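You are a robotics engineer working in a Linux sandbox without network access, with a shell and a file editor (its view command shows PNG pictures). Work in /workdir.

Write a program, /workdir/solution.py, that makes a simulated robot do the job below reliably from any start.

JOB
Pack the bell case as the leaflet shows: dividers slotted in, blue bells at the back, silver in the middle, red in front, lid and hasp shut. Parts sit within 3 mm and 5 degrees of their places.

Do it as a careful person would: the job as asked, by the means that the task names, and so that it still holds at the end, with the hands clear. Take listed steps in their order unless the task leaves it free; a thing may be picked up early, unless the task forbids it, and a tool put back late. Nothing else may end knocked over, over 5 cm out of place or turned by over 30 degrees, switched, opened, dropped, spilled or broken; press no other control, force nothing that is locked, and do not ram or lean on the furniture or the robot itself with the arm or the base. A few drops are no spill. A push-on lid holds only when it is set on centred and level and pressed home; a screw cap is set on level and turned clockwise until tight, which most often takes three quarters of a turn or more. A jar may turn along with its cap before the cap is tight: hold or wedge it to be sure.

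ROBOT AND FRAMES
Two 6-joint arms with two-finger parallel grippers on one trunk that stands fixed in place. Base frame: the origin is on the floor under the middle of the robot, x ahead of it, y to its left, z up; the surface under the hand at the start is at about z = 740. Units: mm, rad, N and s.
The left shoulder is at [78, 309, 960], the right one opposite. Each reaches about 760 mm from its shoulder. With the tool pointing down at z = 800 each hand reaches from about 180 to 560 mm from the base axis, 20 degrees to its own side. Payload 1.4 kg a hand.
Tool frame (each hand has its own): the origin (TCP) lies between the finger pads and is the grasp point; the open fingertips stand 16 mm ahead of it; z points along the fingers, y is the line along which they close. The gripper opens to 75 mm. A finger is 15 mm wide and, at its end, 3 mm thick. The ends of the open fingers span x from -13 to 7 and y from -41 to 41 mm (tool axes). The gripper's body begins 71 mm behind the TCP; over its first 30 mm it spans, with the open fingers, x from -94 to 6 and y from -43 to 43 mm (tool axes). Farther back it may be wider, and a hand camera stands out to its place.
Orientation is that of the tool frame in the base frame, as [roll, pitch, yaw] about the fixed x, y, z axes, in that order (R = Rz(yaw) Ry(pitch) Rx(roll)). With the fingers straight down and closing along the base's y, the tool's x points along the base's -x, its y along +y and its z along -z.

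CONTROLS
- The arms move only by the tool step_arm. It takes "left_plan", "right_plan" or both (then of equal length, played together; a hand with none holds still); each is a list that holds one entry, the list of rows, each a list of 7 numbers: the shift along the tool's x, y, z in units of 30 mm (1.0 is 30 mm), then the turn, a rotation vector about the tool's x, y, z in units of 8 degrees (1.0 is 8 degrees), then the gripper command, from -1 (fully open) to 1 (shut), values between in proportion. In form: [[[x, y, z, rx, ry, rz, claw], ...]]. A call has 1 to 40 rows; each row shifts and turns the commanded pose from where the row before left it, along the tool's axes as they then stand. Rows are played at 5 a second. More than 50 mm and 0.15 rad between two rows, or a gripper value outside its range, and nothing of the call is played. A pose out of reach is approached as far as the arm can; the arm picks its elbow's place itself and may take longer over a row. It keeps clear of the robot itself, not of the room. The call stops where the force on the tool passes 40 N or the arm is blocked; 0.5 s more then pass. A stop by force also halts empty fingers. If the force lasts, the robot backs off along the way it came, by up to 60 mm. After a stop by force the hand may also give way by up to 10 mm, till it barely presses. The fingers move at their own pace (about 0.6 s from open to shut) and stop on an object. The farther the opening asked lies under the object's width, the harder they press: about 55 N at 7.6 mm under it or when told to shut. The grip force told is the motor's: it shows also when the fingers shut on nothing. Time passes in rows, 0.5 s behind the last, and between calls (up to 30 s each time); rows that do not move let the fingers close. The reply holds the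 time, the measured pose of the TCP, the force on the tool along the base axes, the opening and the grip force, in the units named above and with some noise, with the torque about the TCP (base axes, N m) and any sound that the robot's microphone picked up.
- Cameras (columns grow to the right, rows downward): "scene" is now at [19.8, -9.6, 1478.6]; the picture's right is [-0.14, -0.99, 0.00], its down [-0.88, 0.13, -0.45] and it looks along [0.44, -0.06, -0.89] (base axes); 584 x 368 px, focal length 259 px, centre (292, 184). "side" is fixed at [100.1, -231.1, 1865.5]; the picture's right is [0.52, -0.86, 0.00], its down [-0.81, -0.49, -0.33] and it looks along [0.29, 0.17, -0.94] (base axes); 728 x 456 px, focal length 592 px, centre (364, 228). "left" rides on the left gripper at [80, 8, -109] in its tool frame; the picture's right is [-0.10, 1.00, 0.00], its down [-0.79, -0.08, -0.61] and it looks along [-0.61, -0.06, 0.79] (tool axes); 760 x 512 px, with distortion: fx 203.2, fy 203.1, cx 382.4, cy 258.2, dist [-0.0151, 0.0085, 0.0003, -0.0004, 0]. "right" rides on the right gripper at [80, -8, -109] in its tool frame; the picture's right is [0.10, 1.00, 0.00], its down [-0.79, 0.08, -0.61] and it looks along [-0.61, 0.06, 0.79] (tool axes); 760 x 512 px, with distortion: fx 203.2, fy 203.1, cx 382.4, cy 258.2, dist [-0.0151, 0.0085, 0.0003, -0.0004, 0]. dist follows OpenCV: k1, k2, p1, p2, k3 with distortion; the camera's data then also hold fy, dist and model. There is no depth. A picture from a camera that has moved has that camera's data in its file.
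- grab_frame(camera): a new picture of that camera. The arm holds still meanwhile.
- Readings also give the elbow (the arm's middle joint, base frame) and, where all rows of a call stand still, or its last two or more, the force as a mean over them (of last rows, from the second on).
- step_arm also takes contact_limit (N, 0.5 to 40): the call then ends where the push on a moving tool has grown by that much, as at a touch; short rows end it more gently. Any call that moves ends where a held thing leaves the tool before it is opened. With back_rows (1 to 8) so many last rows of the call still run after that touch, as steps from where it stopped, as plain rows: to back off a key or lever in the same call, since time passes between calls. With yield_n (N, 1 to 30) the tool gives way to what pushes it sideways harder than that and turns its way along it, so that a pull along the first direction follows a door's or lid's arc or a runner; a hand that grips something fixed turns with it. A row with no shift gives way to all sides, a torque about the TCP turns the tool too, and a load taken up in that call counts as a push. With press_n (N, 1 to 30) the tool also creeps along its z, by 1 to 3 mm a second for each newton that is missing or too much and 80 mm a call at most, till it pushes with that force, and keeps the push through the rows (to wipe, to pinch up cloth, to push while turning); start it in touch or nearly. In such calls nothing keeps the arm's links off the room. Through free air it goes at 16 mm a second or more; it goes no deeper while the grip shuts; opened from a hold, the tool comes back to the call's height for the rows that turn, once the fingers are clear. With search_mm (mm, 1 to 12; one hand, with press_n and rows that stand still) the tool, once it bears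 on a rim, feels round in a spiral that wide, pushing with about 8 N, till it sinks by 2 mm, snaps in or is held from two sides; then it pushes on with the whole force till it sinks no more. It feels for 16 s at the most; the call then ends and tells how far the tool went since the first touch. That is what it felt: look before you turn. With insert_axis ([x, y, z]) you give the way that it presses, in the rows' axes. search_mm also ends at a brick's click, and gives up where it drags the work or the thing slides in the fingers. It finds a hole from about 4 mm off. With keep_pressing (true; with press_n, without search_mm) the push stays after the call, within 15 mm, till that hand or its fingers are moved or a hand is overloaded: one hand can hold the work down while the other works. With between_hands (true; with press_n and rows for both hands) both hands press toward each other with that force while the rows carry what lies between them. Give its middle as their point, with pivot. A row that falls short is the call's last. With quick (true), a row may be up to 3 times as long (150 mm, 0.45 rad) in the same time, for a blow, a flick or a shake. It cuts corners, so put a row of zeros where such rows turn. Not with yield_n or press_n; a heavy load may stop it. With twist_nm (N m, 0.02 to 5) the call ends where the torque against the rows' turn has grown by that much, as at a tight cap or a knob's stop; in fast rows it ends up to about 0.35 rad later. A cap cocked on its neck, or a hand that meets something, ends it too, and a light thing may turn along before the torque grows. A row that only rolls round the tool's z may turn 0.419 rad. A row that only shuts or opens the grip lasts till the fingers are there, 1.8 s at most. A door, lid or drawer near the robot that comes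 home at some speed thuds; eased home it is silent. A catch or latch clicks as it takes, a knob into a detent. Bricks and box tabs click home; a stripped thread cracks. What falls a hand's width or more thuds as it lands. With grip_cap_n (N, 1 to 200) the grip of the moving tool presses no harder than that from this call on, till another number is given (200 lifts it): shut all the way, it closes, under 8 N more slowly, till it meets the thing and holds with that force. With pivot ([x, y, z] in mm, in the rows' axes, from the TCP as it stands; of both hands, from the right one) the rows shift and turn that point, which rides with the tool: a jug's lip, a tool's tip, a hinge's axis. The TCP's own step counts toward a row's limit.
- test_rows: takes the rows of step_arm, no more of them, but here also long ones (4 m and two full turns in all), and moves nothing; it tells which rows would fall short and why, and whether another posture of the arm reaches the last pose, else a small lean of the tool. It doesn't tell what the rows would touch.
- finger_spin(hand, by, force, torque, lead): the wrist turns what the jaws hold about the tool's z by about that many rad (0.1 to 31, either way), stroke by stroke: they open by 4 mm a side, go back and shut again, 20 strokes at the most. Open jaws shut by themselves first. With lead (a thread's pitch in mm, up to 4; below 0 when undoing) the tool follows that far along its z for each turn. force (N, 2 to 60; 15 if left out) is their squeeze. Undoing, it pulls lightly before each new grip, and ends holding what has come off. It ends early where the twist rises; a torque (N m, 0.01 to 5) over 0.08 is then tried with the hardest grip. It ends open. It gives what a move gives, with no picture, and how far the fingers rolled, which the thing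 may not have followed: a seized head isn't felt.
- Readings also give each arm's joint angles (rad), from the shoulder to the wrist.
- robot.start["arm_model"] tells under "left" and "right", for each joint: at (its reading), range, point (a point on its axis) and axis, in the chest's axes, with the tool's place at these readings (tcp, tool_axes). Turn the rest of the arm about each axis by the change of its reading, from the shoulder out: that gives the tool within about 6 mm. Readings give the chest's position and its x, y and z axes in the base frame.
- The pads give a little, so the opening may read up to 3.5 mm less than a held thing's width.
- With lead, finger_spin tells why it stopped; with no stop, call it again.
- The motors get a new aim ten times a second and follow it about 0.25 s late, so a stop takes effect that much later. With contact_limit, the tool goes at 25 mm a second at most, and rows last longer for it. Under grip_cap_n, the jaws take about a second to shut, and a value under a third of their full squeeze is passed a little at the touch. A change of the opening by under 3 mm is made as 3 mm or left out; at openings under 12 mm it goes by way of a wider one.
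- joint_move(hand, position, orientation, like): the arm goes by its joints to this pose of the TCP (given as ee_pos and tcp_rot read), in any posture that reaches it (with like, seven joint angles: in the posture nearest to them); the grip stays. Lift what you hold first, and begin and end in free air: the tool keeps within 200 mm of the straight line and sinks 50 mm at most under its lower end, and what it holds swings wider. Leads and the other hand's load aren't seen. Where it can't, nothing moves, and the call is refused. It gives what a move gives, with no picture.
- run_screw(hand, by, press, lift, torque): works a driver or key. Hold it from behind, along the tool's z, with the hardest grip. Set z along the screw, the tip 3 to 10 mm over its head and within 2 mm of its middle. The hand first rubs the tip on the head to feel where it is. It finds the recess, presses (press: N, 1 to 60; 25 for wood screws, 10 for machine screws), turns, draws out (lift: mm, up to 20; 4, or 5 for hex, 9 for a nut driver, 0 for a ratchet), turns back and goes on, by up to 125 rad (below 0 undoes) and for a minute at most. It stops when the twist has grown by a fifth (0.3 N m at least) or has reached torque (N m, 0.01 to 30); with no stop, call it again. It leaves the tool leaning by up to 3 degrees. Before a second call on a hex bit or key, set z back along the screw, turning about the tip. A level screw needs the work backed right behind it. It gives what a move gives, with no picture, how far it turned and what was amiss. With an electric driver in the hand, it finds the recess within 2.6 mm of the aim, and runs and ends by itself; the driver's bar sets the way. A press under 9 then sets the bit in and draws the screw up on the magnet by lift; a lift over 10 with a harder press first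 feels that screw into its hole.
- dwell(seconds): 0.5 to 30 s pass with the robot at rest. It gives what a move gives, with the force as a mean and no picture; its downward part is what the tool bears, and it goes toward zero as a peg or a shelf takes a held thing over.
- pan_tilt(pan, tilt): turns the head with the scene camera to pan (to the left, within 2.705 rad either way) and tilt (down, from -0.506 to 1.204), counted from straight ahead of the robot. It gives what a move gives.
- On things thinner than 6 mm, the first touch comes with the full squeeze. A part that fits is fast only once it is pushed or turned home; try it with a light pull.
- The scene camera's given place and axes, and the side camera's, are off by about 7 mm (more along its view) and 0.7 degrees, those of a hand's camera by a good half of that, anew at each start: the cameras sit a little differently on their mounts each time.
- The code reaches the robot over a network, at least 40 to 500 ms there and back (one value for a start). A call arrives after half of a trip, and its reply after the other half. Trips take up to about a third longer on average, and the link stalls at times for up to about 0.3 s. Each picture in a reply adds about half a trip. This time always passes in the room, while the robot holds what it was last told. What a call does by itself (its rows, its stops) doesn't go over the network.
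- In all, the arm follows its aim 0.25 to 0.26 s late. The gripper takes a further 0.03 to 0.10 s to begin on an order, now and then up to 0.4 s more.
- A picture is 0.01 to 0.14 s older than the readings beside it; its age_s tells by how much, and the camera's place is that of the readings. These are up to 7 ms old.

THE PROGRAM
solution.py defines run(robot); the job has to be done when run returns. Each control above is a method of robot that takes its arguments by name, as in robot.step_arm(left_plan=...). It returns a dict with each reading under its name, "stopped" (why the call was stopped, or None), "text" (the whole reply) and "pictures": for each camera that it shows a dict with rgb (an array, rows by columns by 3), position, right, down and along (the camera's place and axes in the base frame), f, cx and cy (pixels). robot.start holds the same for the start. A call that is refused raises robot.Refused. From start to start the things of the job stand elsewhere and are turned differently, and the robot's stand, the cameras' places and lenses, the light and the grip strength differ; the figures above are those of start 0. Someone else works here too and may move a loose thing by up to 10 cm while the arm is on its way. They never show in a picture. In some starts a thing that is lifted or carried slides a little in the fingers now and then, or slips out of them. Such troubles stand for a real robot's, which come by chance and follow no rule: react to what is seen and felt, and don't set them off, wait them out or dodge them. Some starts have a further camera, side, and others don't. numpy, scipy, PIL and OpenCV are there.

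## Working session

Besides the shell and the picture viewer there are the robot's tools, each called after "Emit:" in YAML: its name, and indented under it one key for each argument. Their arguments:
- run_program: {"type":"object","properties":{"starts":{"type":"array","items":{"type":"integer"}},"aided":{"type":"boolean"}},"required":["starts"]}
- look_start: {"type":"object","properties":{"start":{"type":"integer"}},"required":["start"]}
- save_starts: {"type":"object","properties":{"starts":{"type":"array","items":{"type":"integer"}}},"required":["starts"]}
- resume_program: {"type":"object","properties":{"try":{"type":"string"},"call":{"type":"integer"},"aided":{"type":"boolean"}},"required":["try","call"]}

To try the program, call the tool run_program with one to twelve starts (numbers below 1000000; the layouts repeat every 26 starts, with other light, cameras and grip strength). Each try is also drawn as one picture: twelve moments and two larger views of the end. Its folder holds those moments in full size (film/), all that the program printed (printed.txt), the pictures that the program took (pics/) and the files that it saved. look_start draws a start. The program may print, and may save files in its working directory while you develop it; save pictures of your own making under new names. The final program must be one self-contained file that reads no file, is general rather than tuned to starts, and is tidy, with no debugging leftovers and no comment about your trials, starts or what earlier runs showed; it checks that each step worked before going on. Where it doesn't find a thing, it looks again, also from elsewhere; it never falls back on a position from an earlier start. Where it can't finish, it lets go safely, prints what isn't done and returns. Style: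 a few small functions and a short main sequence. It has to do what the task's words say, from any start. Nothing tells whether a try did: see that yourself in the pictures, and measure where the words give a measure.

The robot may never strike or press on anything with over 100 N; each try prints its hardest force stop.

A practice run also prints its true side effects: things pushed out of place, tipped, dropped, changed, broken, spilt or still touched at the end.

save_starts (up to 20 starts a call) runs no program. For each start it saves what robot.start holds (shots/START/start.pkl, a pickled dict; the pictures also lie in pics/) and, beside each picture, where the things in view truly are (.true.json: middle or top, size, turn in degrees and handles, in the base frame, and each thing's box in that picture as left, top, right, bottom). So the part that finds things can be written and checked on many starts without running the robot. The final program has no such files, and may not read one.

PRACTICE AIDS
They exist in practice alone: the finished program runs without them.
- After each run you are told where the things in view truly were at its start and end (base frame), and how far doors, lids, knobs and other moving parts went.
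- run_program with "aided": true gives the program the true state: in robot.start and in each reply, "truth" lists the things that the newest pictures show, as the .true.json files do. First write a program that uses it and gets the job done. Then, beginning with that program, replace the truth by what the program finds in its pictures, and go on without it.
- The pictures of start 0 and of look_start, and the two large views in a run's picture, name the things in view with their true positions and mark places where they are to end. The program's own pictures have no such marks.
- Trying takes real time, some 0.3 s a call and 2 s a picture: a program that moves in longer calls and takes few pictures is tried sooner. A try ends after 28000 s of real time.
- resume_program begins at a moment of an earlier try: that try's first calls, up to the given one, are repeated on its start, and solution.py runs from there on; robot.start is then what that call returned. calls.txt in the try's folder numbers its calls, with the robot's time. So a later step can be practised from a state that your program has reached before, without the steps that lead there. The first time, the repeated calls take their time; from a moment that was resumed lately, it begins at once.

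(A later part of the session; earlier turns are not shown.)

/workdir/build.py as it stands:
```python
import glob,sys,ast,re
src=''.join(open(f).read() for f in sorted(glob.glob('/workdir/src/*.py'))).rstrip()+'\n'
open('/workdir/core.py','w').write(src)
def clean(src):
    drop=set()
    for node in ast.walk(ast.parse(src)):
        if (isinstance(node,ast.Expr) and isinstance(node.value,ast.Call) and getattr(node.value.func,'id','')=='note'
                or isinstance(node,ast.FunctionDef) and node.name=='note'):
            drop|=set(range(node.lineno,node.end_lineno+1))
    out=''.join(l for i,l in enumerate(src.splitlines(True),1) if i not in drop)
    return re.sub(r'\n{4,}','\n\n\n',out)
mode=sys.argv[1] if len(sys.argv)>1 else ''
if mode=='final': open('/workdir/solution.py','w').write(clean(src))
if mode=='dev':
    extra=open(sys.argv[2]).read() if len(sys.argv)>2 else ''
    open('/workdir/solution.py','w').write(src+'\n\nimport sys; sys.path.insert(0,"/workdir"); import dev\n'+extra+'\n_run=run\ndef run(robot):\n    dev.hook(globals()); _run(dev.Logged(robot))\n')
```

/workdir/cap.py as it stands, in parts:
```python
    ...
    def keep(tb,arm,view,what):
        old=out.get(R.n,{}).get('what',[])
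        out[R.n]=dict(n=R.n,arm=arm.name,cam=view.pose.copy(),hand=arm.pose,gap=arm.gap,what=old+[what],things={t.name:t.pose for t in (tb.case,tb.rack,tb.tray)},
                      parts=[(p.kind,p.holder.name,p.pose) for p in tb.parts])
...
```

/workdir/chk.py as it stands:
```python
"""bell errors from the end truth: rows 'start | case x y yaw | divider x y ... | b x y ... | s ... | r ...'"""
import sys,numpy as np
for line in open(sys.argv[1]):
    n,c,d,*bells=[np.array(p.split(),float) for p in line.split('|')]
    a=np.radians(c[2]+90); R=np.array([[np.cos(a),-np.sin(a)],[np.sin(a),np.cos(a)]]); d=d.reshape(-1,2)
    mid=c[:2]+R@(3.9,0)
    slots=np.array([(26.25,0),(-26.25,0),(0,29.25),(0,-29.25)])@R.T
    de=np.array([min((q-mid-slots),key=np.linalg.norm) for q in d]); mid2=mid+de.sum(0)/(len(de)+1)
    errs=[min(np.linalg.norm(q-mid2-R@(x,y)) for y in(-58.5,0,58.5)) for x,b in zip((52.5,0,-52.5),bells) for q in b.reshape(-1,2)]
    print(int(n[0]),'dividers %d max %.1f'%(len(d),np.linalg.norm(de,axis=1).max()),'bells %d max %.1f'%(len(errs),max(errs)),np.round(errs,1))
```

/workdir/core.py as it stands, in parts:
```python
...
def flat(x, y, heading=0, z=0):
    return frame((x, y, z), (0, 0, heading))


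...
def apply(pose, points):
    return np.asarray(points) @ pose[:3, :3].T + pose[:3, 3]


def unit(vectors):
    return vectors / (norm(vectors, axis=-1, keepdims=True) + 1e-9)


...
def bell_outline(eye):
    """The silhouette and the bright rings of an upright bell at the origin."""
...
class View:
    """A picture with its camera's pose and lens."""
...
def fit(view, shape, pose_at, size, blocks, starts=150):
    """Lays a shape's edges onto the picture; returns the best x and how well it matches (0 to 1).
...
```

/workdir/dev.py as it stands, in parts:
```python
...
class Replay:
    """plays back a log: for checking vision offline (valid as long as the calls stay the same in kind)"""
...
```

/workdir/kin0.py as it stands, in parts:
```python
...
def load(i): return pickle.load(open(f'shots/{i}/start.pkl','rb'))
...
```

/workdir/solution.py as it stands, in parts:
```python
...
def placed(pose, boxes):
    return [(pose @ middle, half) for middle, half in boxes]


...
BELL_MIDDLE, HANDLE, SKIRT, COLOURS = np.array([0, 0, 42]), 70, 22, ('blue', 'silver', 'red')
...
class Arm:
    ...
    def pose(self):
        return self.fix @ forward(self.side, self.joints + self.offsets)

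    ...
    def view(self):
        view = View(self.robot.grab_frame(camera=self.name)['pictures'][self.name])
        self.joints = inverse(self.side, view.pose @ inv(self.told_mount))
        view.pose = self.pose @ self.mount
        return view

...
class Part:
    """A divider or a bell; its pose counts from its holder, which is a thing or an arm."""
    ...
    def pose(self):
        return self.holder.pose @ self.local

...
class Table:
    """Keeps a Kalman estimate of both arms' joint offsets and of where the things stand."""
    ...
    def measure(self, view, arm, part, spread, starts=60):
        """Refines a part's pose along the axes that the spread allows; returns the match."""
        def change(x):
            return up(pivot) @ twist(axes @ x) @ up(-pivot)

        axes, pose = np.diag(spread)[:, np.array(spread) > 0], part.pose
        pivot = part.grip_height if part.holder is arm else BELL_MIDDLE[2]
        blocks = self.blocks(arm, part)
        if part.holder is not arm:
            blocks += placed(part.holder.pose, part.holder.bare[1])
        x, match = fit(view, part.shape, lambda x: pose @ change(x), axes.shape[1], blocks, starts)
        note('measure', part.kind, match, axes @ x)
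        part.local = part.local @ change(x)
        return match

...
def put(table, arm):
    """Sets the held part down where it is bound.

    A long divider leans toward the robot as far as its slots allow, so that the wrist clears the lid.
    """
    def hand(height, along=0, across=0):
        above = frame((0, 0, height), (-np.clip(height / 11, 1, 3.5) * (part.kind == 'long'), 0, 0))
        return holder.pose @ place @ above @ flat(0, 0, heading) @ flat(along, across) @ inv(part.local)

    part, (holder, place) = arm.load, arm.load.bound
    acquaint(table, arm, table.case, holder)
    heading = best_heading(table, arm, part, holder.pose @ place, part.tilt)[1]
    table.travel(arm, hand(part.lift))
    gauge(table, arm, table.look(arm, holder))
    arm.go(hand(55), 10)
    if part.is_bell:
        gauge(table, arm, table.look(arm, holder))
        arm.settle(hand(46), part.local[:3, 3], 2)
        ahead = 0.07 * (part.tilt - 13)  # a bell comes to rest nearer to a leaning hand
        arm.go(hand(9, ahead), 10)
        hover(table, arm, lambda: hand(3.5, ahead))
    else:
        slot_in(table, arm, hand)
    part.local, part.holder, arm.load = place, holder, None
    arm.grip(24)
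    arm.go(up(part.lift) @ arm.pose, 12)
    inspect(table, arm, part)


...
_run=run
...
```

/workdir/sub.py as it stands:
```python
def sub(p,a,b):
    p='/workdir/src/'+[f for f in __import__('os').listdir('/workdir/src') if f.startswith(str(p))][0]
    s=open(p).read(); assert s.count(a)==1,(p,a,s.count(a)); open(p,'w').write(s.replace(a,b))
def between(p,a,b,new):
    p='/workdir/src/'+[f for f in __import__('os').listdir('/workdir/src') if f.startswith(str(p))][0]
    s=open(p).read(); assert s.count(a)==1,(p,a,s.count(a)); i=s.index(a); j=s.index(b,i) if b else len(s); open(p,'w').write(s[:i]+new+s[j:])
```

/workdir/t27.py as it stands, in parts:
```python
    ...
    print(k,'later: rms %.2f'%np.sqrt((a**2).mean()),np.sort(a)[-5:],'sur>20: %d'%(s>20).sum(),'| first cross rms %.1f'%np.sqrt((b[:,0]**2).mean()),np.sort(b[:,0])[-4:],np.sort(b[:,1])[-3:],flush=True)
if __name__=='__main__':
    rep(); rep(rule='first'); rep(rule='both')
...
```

```bash
cd /workdir && cat > t35.py <<'E'
import pickle,numpy as np
np.set_printoptions(precision=2,suppress=True,linewidth=200)
A=pickle.load(open('v/err.pkl','rb'))
X=np.c_[np.ones(len(A)),A[:,1]//3-1,A[:,1]%3-1,A[:,2]-0.22,(A[:,3]-32)/8]
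print('const row col left tilt')
for tag,y in (('true x',A[:,6]),('true y',A[:,7]),('bias x',A[:,6]-A[:,4]),('bias y',A[:,7]-A[:,5]),('meas x',A[:,4])):
    b,res=np.linalg.lstsq(X,y,rcond=None)[:2]; s=np.sqrt(res[0]/(len(y)-5)); print(tag,b,'+-',s*np.sqrt(np.diag(np.linalg.inv(X.T@X))),'sd %.2f (was %.2f)'%(s,y.std()))
for n in np.unique(A[:,0]):
    m=A[:,0]==n; print(int(n),'bias x',A[m,6]-A[m,4],'tilt',A[m,3].astype(int))
E
python3 t35.py; grep -n "^BELL\|^HANDLE\|^SKIRT" -A1 src/20_shapes.py; sed -n '/^def bell_outline/,/^def /p' src/20_shapes.py
```

```text
const row col left tilt
true x [ 0.28  0.44  0.38 -0.47  0.1 ] +- [0.07 0.12 0.1  0.2  0.11] sd 0.78 (was 0.95)
true y [ 0.17  0.    0.03 -0.1   0.11] +- [0.06 0.1  0.08 0.16 0.09] sd 0.64 (was 0.64)
bias x [ 0.42  0.16  0.05 -0.05 -0.29] +- [0.05 0.09 0.07 0.14 0.08] sd 0.57 (was 0.66)
bias y [ 0.27 -0.15 -0.07 -0.3  -0.15] +- [0.04 0.07 0.06 0.12 0.07] sd 0.47 (was 0.48)
meas x [-0.14  0.28  0.33 -0.41  0.4 ] +- [0.06 0.1  0.08 0.17 0.1 ] sd 0.67 (was 0.81)
72 bias x [ 0.39 -0.32 -0.42  0.61  0.66 -0.08  0.69  1.06  0.96] tilt [40 40 40 24 24 32 24 24 32]
91 bias x [-1.   -0.45  0.14 -0.61  0.38  0.64  0.05  0.01  0.84] tilt [40 40 40 32 32 32 32 24 24]
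95 bias x [-0.18 -0.48  0.42  1.22  0.72  0.52  2.02  0.32  0.62] tilt [40 40 40 24 40 32 24 32 32]
96 bias x [ 0.36  0.85  0.42 -0.2  -0.11  0.24  0.51  0.4   1.86] tilt [40 40 40 24 40 32 40 32 24]
97 bias x [ 0.84  0.6  -0.14  0.06  0.72  0.04  0.61  0.66  0.82] tilt [40 40 40 24 40 40 32 40 32]
98 bias x [ 0.07 -0.85  0.85  1.73  0.98] tilt [40 40 24 24 32]
99 bias x [-0.36  0.11  0.4   0.47  0.12 -0.41  0.04 -0.09  0.4 ] tilt [40 40 40 32 24 32 32 24 24]
100 bias x [0.02 0.21 0.45 0.99 0.53 2.44 1.53] tilt [40 40 40 24 24 24 32]
101 bias x [-0.41 -0.29  0.03  0.53  1.91  0.45  0.96  1.07  0.28] tilt [40 40 40 32 24 40 24 24 32]
102 bias x [-0.48 -0.84  0.34 -0.76 -0.29 -0.05  0.28  0.21 -0.14] tilt [40 40 32 24 40 32 24 40 32]
103 bias x [ 0.24  0.53  0.02 -0.63 -0.56  0.19 -0.08  0.13  0.5 ] tilt [40 40 40 40 32 24 32 24 32]
104 bias x [ 0.11  0.45  0.57 -0.17 -0.23  0.54  0.47  0.82  0.56] tilt [40 40 40 32 32 32 32 24 32]
105 bias x [ 0.24 -0.57 -0.    0.83  0.55  0.3   0.15  0.72  1.49] tilt [40 40 40 24 40 40 40 32 24]
106 bias x [ 0.25 -0.17  0.01  2.5   0.56 -0.35  1.77  2.02  0.7 ] tilt [40 40 40 24 24 32 24 24 32]
7:BELL_Z = [0, 2.5, 5, 8, 11, 15, 20, 25, 29, 33, 35.5, 37.3, 38.3,
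8-          44, 47, 51, 55, 70, 75.5, 79, 83.6, 84.6]
9:BELL_R = [20.5, 20.5, 18.8, 17.6, 16.55, 15.4, 14.5, 14.1, 13.5, 11.7, 9.2, 6.4, 5,
10-          4.2, 4.3, 5.3, 6.05, 6.2, 5.3, 6.2, 3.8, 0]
11:BELL_MIDDLE, HANDLE, SKIRT, COLOURS = np.array([0, 0, 42]), 70, 22, ('blue', 'silver', 'red')
12:BELL_BOXES = [box((-14, -14, 0), (14, 14, 33)), box((-6, -6, 33), (6, 6, 84))]
13-
def bell_outline(eye):
    """The silhouette and the bright rings of an upright bell at the origin."""
    def surface(z, angle):
        z, angle = np.broadcast_arrays(z, angle + np.arctan2(eye[1], eye[0]))
        outward = np.c_[np.cos(angle), np.sin(angle), 0 * angle]
        return outward * np.interp(z, BELL_Z, BELL_R)[:, None] + np.outer(z, (0, 0, 1)), outward

    z = np.r_[1:33:2.0, 33:38, 39:78:2.5, 78:84.7:0.5]
    slope = np.gradient(np.interp(z, BELL_Z, BELL_R), z)
    cosine = (np.interp(z, BELL_Z, BELL_R) + slope * (eye[2] - z)) / np.hypot(*eye[:2])
    z, slope, cosine = (value[np.abs(cosine) < 1] for value in (z, slope, cosine))
    edges = []
    for sign in (1, -1):
        points, outward = surface(z, sign * np.arccos(cosine))
        sides = outward - np.outer(slope, (0, 0, 1))
        edges.append(np.stack([points, unit(np.cross(sides, eye - points)), sides, 0 * points], 1))
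    arcs = [(0, 0, np.linspace(-3, 3, 36))] + [(z + side, -side, np.linspace(-1.1, 1.1, 8))
                                               for z in (13, 27.8) for side in (1, -1)]
    for z, side, angles in arcs:
        points, outward = surface(z, angles)
        edges.append(np.stack([points, np.cross(outward, (0, 0, 1)), 0 * points + (0, 0, side) if side else outward,
                               0 * points + (abs(side), abs(side), 0)], 1))
    edges = np.concatenate(edges)
    rays = edges[:, :1] + unit(eye - edges[:, :1]) * np.arange(0, 90, 1.5)[:, None]
    return edges[(norm(rays[..., :2], axis=-1) > np.interp(rays[..., 2], BELL_Z, BELL_R, 0, 0) - 0.15).all(1)]


def tipped(heading, tilt):
```

```bash
cd /workdir && python3 ov.py runs/052_start100 226,334,402,450 230,90,530,330 3 2>&1 | tail -3
```

```text
(no output)
```

View /workdir/v/a.png

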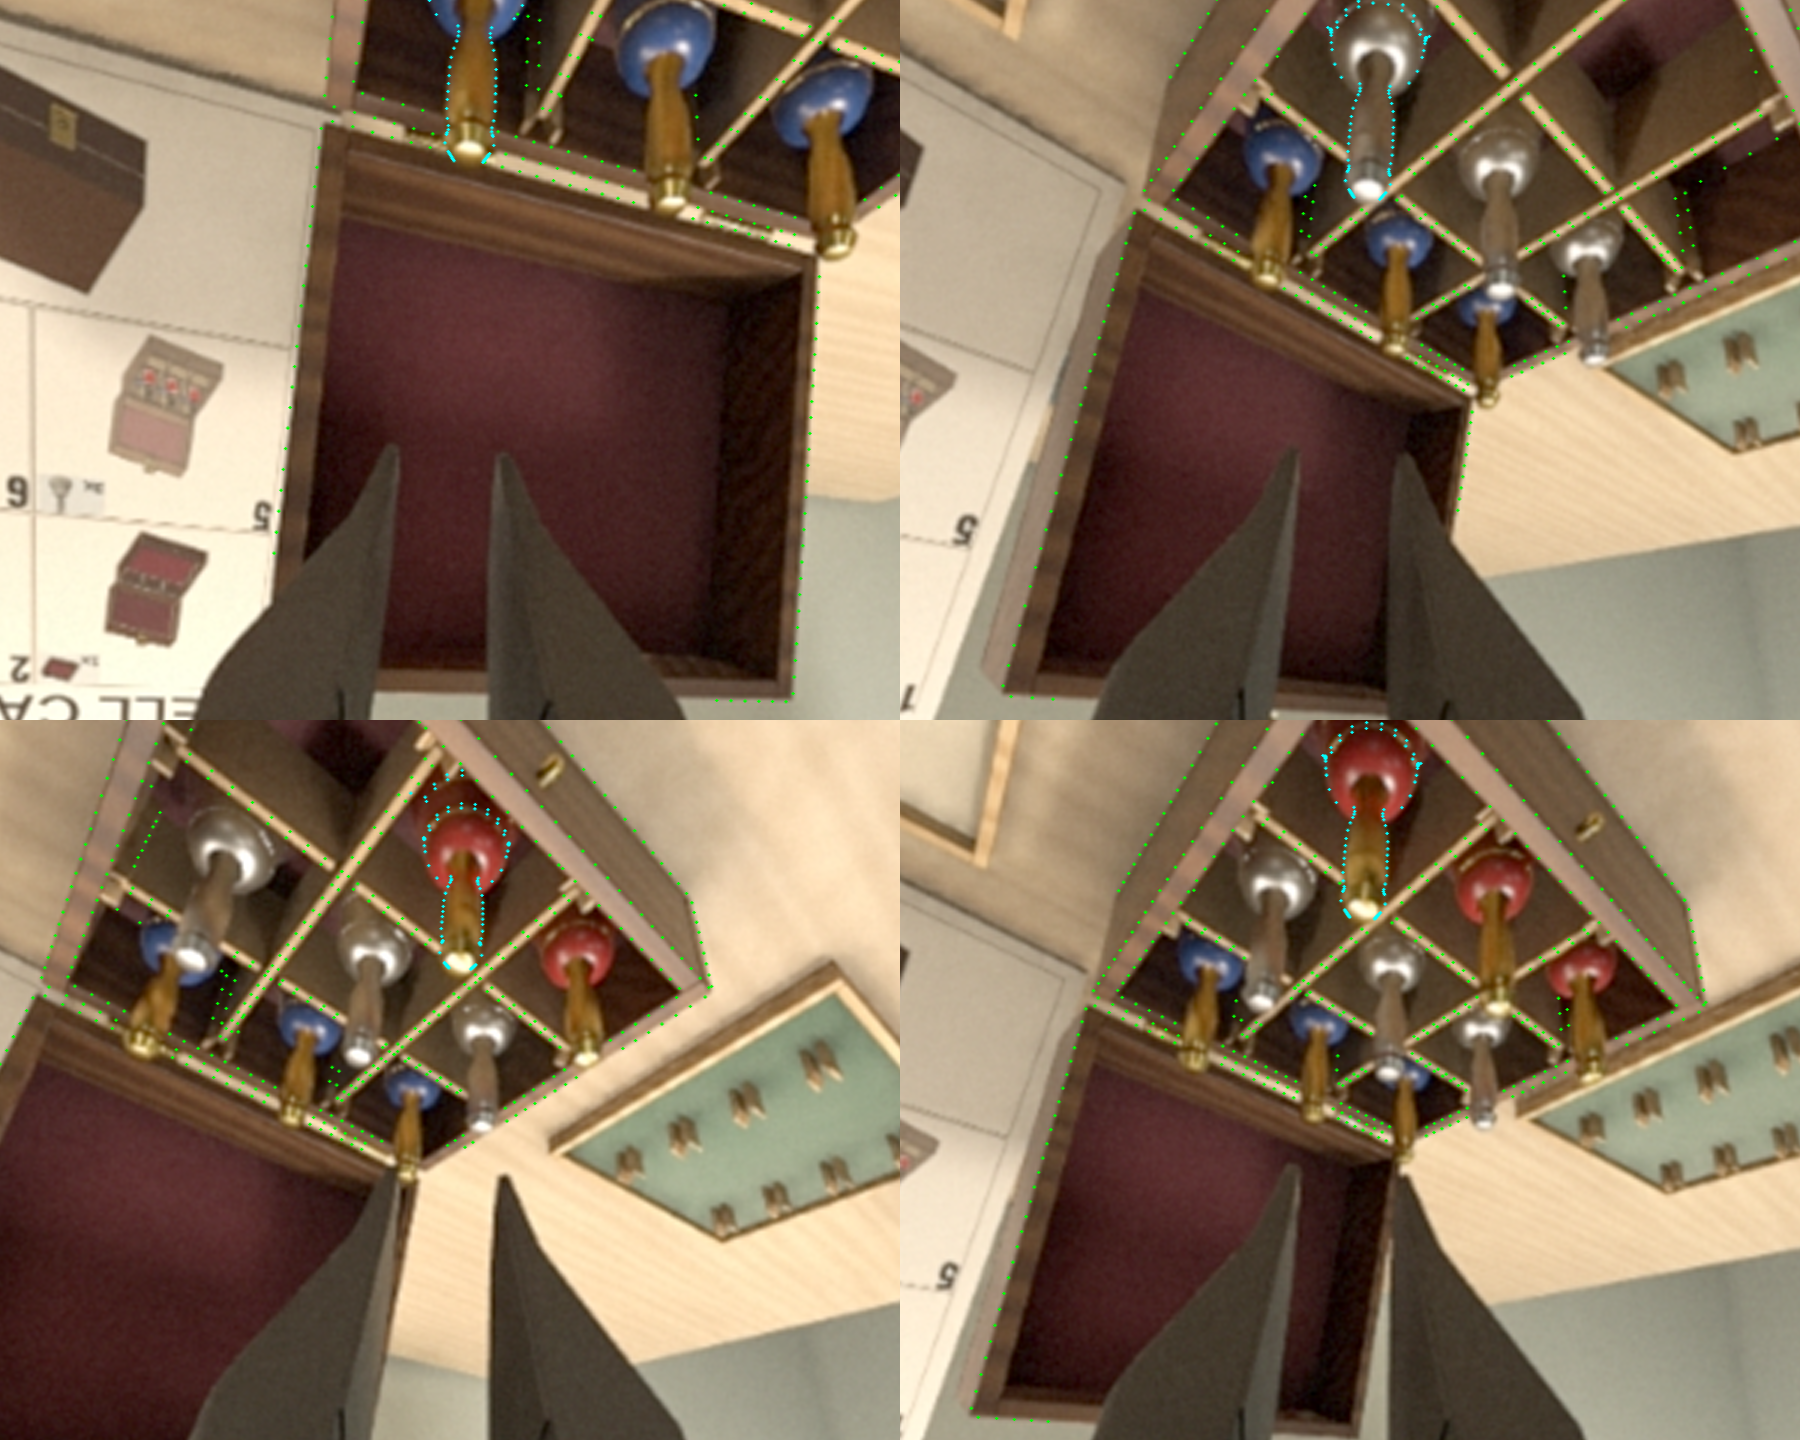

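```bash
cd /workdir && cat > t36.py <<'E'
"""collects the pictures in which released bells were measured: t36.py rundir... -> insp_<run>.pkl"""
import sys,dev,pickle,io,contextlib,importlib.util,numpy as np
for d in sys.argv[1:]:
    sp=importlib.util.spec_from_file_location('sol',d+'/solution.py'); S=importlib.util.module_from_spec(sp); sp.loader.exec_module(S)
    R=dev.Replay(d); R._last={'text':'','left_force':0,'right_force':0}; out=[]
    om=S.Table.measure
    def measure(self,view,arm,part,spread,starts=60):
        caller=sys._getframe(1).f_code.co_name
        rec=None
        if part.is_bell and part.holder is self.case and tuple(spread)==(1.5,1.5,0,0,0,0):
            rec=dict(n=R.n,pic=next(iter(R.L[R.n][2]['pictures'].values())),cam=view.pose.copy(),case=self.case.pose,place=part.local.copy(),
                 blocks=self.blocks(arm,part)+S.placed(part.holder.pose,part.holder.bare[1]),tilt=part.tilt,arm=arm.name,kind=part.kind)
        m=om(self,view,arm,part,spread,starts)
        if rec: rec['got']=(part.local-rec['place'])[:2,3]; rec['match']=m; out.append(rec)
        return m
    S.Table.measure=measure; S.note=lambda *w:None
    try:
        with contextlib.redirect_stdout(io.StringIO()): S._run(R)
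    except IndexError: print('ran out',R.n)
    pickle.dump(out,open('insp_%s.pkl'%d.split('/')[-1],'wb')); print(d,len(out),R.n,len(R.L),flush=True)
E
export OMP_NUM_THREADS=1; (python3 t36.py runs/052_start9[5-9] runs/052_start100 runs/051_start72 > v/a.txt 2>&1 &); python3 t36.py runs/052_start10[1-6] runs/051_start91 > v/b.txt 2>&1; cat v/a.txt v/b.txt
```

```text
runs/052_start95 12 573 574
runs/052_start96 9 496 497
runs/052_start97 9 617 618
runs/052_start98 14 666 667
runs/052_start99 9 512 513
runs/052_start100 9 471 472
runs/051_start72 11 698 699
runs/052_start101 9 505 506
runs/052_start102 9 549 550
runs/052_start103 9 479 480
runs/052_start104 9 600 601
runs/052_start105 9 559 560
runs/052_start106 10 523 524
runs/051_start91 9 725 726
```

```bash
cd /workdir && cat > t37.py <<'E'
import pickle,glob,numpy as np,core,sys
from core import *
np.set_printoptions(precision=2,suppress=True,linewidth=200)
A=pickle.load(open('v/err.pkl','rb')); D=[]
for f in sorted(glob.glob('insp_*.pkl')):
    n=int(f.split('start')[1][:-4]); last={}
    for r in pickle.load(open(f,'rb')):
        x,y=r['place'][:2,3]; last[3*round(1-x/52.5)+round(1-y/58.5)]=r
    for i,r in last.items():
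        t=A[(A[:,0]==n)&(A[:,1]==i)]
        if len(t):
            r['true']=t[0,6:]; r['id']=(n,i); r['view']=View(r['pic']); r['view'].pose=r['cam']
            d=unit(-apply(inv(r['case']@r['place']),r['cam'][:3,3])[:2]); r['R']=np.array([d,(-d[1],d[0])]); D.append(r)
def meas(r,keep=None,sp=1.5):
    def shape(eye):
        e=bell_outline(eye); return (e if keep is None else e[keep(e,eye)]),[]
    pose=r['case']@r['place']
    x,m=fit(r['view'],shape,lambda x:pose@flat(*(sp*x)),2,r['blocks'],60); return sp*x,m
def rep(tag,f):
    G=[f(r) for r in D]; E=np.array([r['R']@(r['true']-g[0]) for r,g in zip(D,G)]); T=np.array([r['tilt'] for r in D])
    print('%-14s'%tag,' | '.join('%d: %s %s'%(t,E[T==t].mean(0),E[T==t].std(0)) for t in(24,32,40)),'| rms',np.sqrt((E**2).mean(0)),'max',np.sort(norm(E,axis=1))[-3:],'match %.2f'%np.mean([g[1] for g in G]),flush=True)
    return E
if __name__=='__main__':
    ring=lambda e: e[:,3,0]>0
    E=rep('as is',lambda r:(r['got'],r['match']))
    rep('again',meas)
    rep('z>10',lambda r:meas(r,lambda e,_:e[:,0,2]>10))
    rep('z>20',lambda r:meas(r,lambda e,_:e[:,0,2]>20))
    rep('no rings',lambda r:meas(r,lambda e,_:~ring(e)))
    rep('z>31',lambda r:meas(r,lambda e,_:e[:,0,2]>31))
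    rep('z<40',lambda r:meas(r,lambda e,_:e[:,0,2]<40))
    rep('z<76',lambda r:meas(r,lambda e,_:e[:,0,2]<76))
    for r,e in zip(D,E):
        if norm(e)>1.6: print(r['id'],r['n'],r['tilt'],r['kind'],r['arm'],e,round(r['match'],2))
E
python3 t37.py
```

```text
as is          24: [ 1.02 -0.07] [0.74 0.58] | 32: [ 0.39 -0.05] [0.47 0.36] | 40: [0.06 0.16] [0.43 0.46] | rms [0.79 0.49] max [2.29 2.48 2.54] match 0.49
again          24: [ 1.02 -0.07] [0.74 0.58] | 32: [ 0.39 -0.05] [0.47 0.36] | 40: [0.06 0.16] [0.43 0.46] | rms [0.79 0.49] max [2.29 2.48 2.54] match 0.49
z>10           24: [ 1.01 -0.06] [0.72 0.57] | 32: [ 0.39 -0.06] [0.44 0.36] | 40: [0.06 0.15] [0.43 0.46] | rms [0.78 0.48] max [2.22 2.27 2.55] match 0.49
z>20           24: [ 1.14 -0.05] [0.67 0.56] | 32: [ 0.47 -0.03] [0.45 0.34] | 40: [0.07 0.12] [0.42 0.47] | rms [0.82 0.47] max [2.17 2.19 2.53] match 0.50
no rings       24: [ 1.97 -0.15] [0.43 0.65] | 32: [ 1.96 -0.29] [1.46 0.43] | 40: [0.11 0.16] [0.87 0.47] | rms [1.77 0.56] max [3.47 3.55 3.56] match 0.51
z>31           24: [ 2.07 -0.18] [0.42 0.68] | 32: [ 2.18 -0.28] [1.39 0.98] | 40: [0.19 0.03] [1.46 0.51] | rms [2.02 0.74] max [3.57 3.66 3.76] match 0.54
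z<40           24: [ 0.3  -0.02] [0.4  0.54] | 32: [ 0.32 -0.07] [0.43 0.43] | 40: [0.11 0.26] [0.41 0.49] | rms [0.48 0.52] max [1.36 1.49 1.65] match 0.53
z<76           24: [ 0.27 -0.02] [0.4  0.51] | 32: [ 0.27 -0.05] [0.43 0.37] | 40: [0.07 0.18] [0.42 0.47] | rms [0.46 0.47] max [1.25 1.46 1.67] match 0.54
(72, 3) 403 24 silver right [1.89 0.32] 0.44
(100, 7) 402 24 red right [ 2.28 -0.99] 0.39
(101, 4) 353 24 silver right [ 2.27 -0.29] 0.35
(106, 3) 346 24 silver right [2.43 0.71] 0.47
(106, 6) 448 24 red right [1.61 0.75] 0.38
(106, 7) 468 24 red right [ 1.9  -0.82] 0.45
(95, 6) 480 24 red left [1.63 1.29] 0.39
(96, 8) 477 24 red right [ 1.1  -1.57] 0.54
(98, 7) 612 24 red right [2.02 0.24] 0.36
```

```bash
cd /workdir && cat > e3.py <<'E'
from sub import *
sub(50,'''        axes, pose = np.diag(spread)''','''        def shape(eye):  # in the dark case, the glint on a bell's knob hides its outline
            edges, boxes = part.shape(eye)
            return edges[edges[:, 0, 2] < (KNOB if part.holder is self.case else np.inf)], boxes

        axes, pose = np.diag(spread)''')
sub(50,"x, match = fit(view, part.shape, lambda x: pose @ change(x)","x, match = fit(view, shape, lambda x: pose @ change(x)")
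sub(20,"BELL_MIDDLE, HANDLE, SKIRT, COLOURS = np.array([0, 0, 42]), 70, 22, ('blue', 'silver', 'red')",
       "BELL_MIDDLE, KNOB, HANDLE, SKIRT = np.array([0, 0, 42]), 76, 70, 22\nCOLOURS = ('blue', 'silver', 'red')")
sub(60,"ahead = 0.07 * (part.tilt - 13)  #","ahead = 0.07 * (part.tilt - 17)  #")
E
python3 e3.py && python3 build.py final && python3 lint.py; awk 'length>120{print FILENAME": "FNR": "length}' solution.py; cp solution.py final_B.py; cat > t38.py <<'E'
from t37 import *
from types import SimpleNamespace
def via(r):
    case=SimpleNamespace(pose=r['case'],bare=([],[])); p=Part(r['kind'],case,r['place'].copy())
    tb=SimpleNamespace(case=case,blocks=lambda *a:list(r['blocks']))
    m=Table.measure(tb,r['view'],None,p,(1.5,1.5,0,0,0,0)); return (p.local-r['place'])[:2,3],m
rep('core',via); print(np.sort([via(r)[1] for r in D])[:5])
E
python3 t38.py; grep -n "#" solution.py | grep -v "^\S*# -----"
```

```text
attrs only stored set()
core           24: [ 0.27 -0.02] [0.4  0.51] | 32: [ 0.27 -0.05] [0.43 0.37] | 40: [0.07 0.18] [0.42 0.47] | rms [0.46 0.47] max [1.25 1.46 1.67] match 0.54
[0.3  0.33 0.35 0.37 0.38]
89:# An edge sample holds its point, its tangent, a side and the change of colour toward that side.
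637:        self.usual_match = Counter()  # for each arm that has seen the thing where it now stands
722:        places += [(x, y, turn - np.copysign(90, turn)) for x, y, turn in places if abs(turn) > 30]  # nearly square
786:        def shape(eye):  # in the dark case, the glint on a bell's knob hides its outline
844:FAINT = 0.17  # a part that matches less is not there
1224:        ahead = 0.07 * (part.tilt - 17)  # a bell comes to rest nearer to a leaning hand
```

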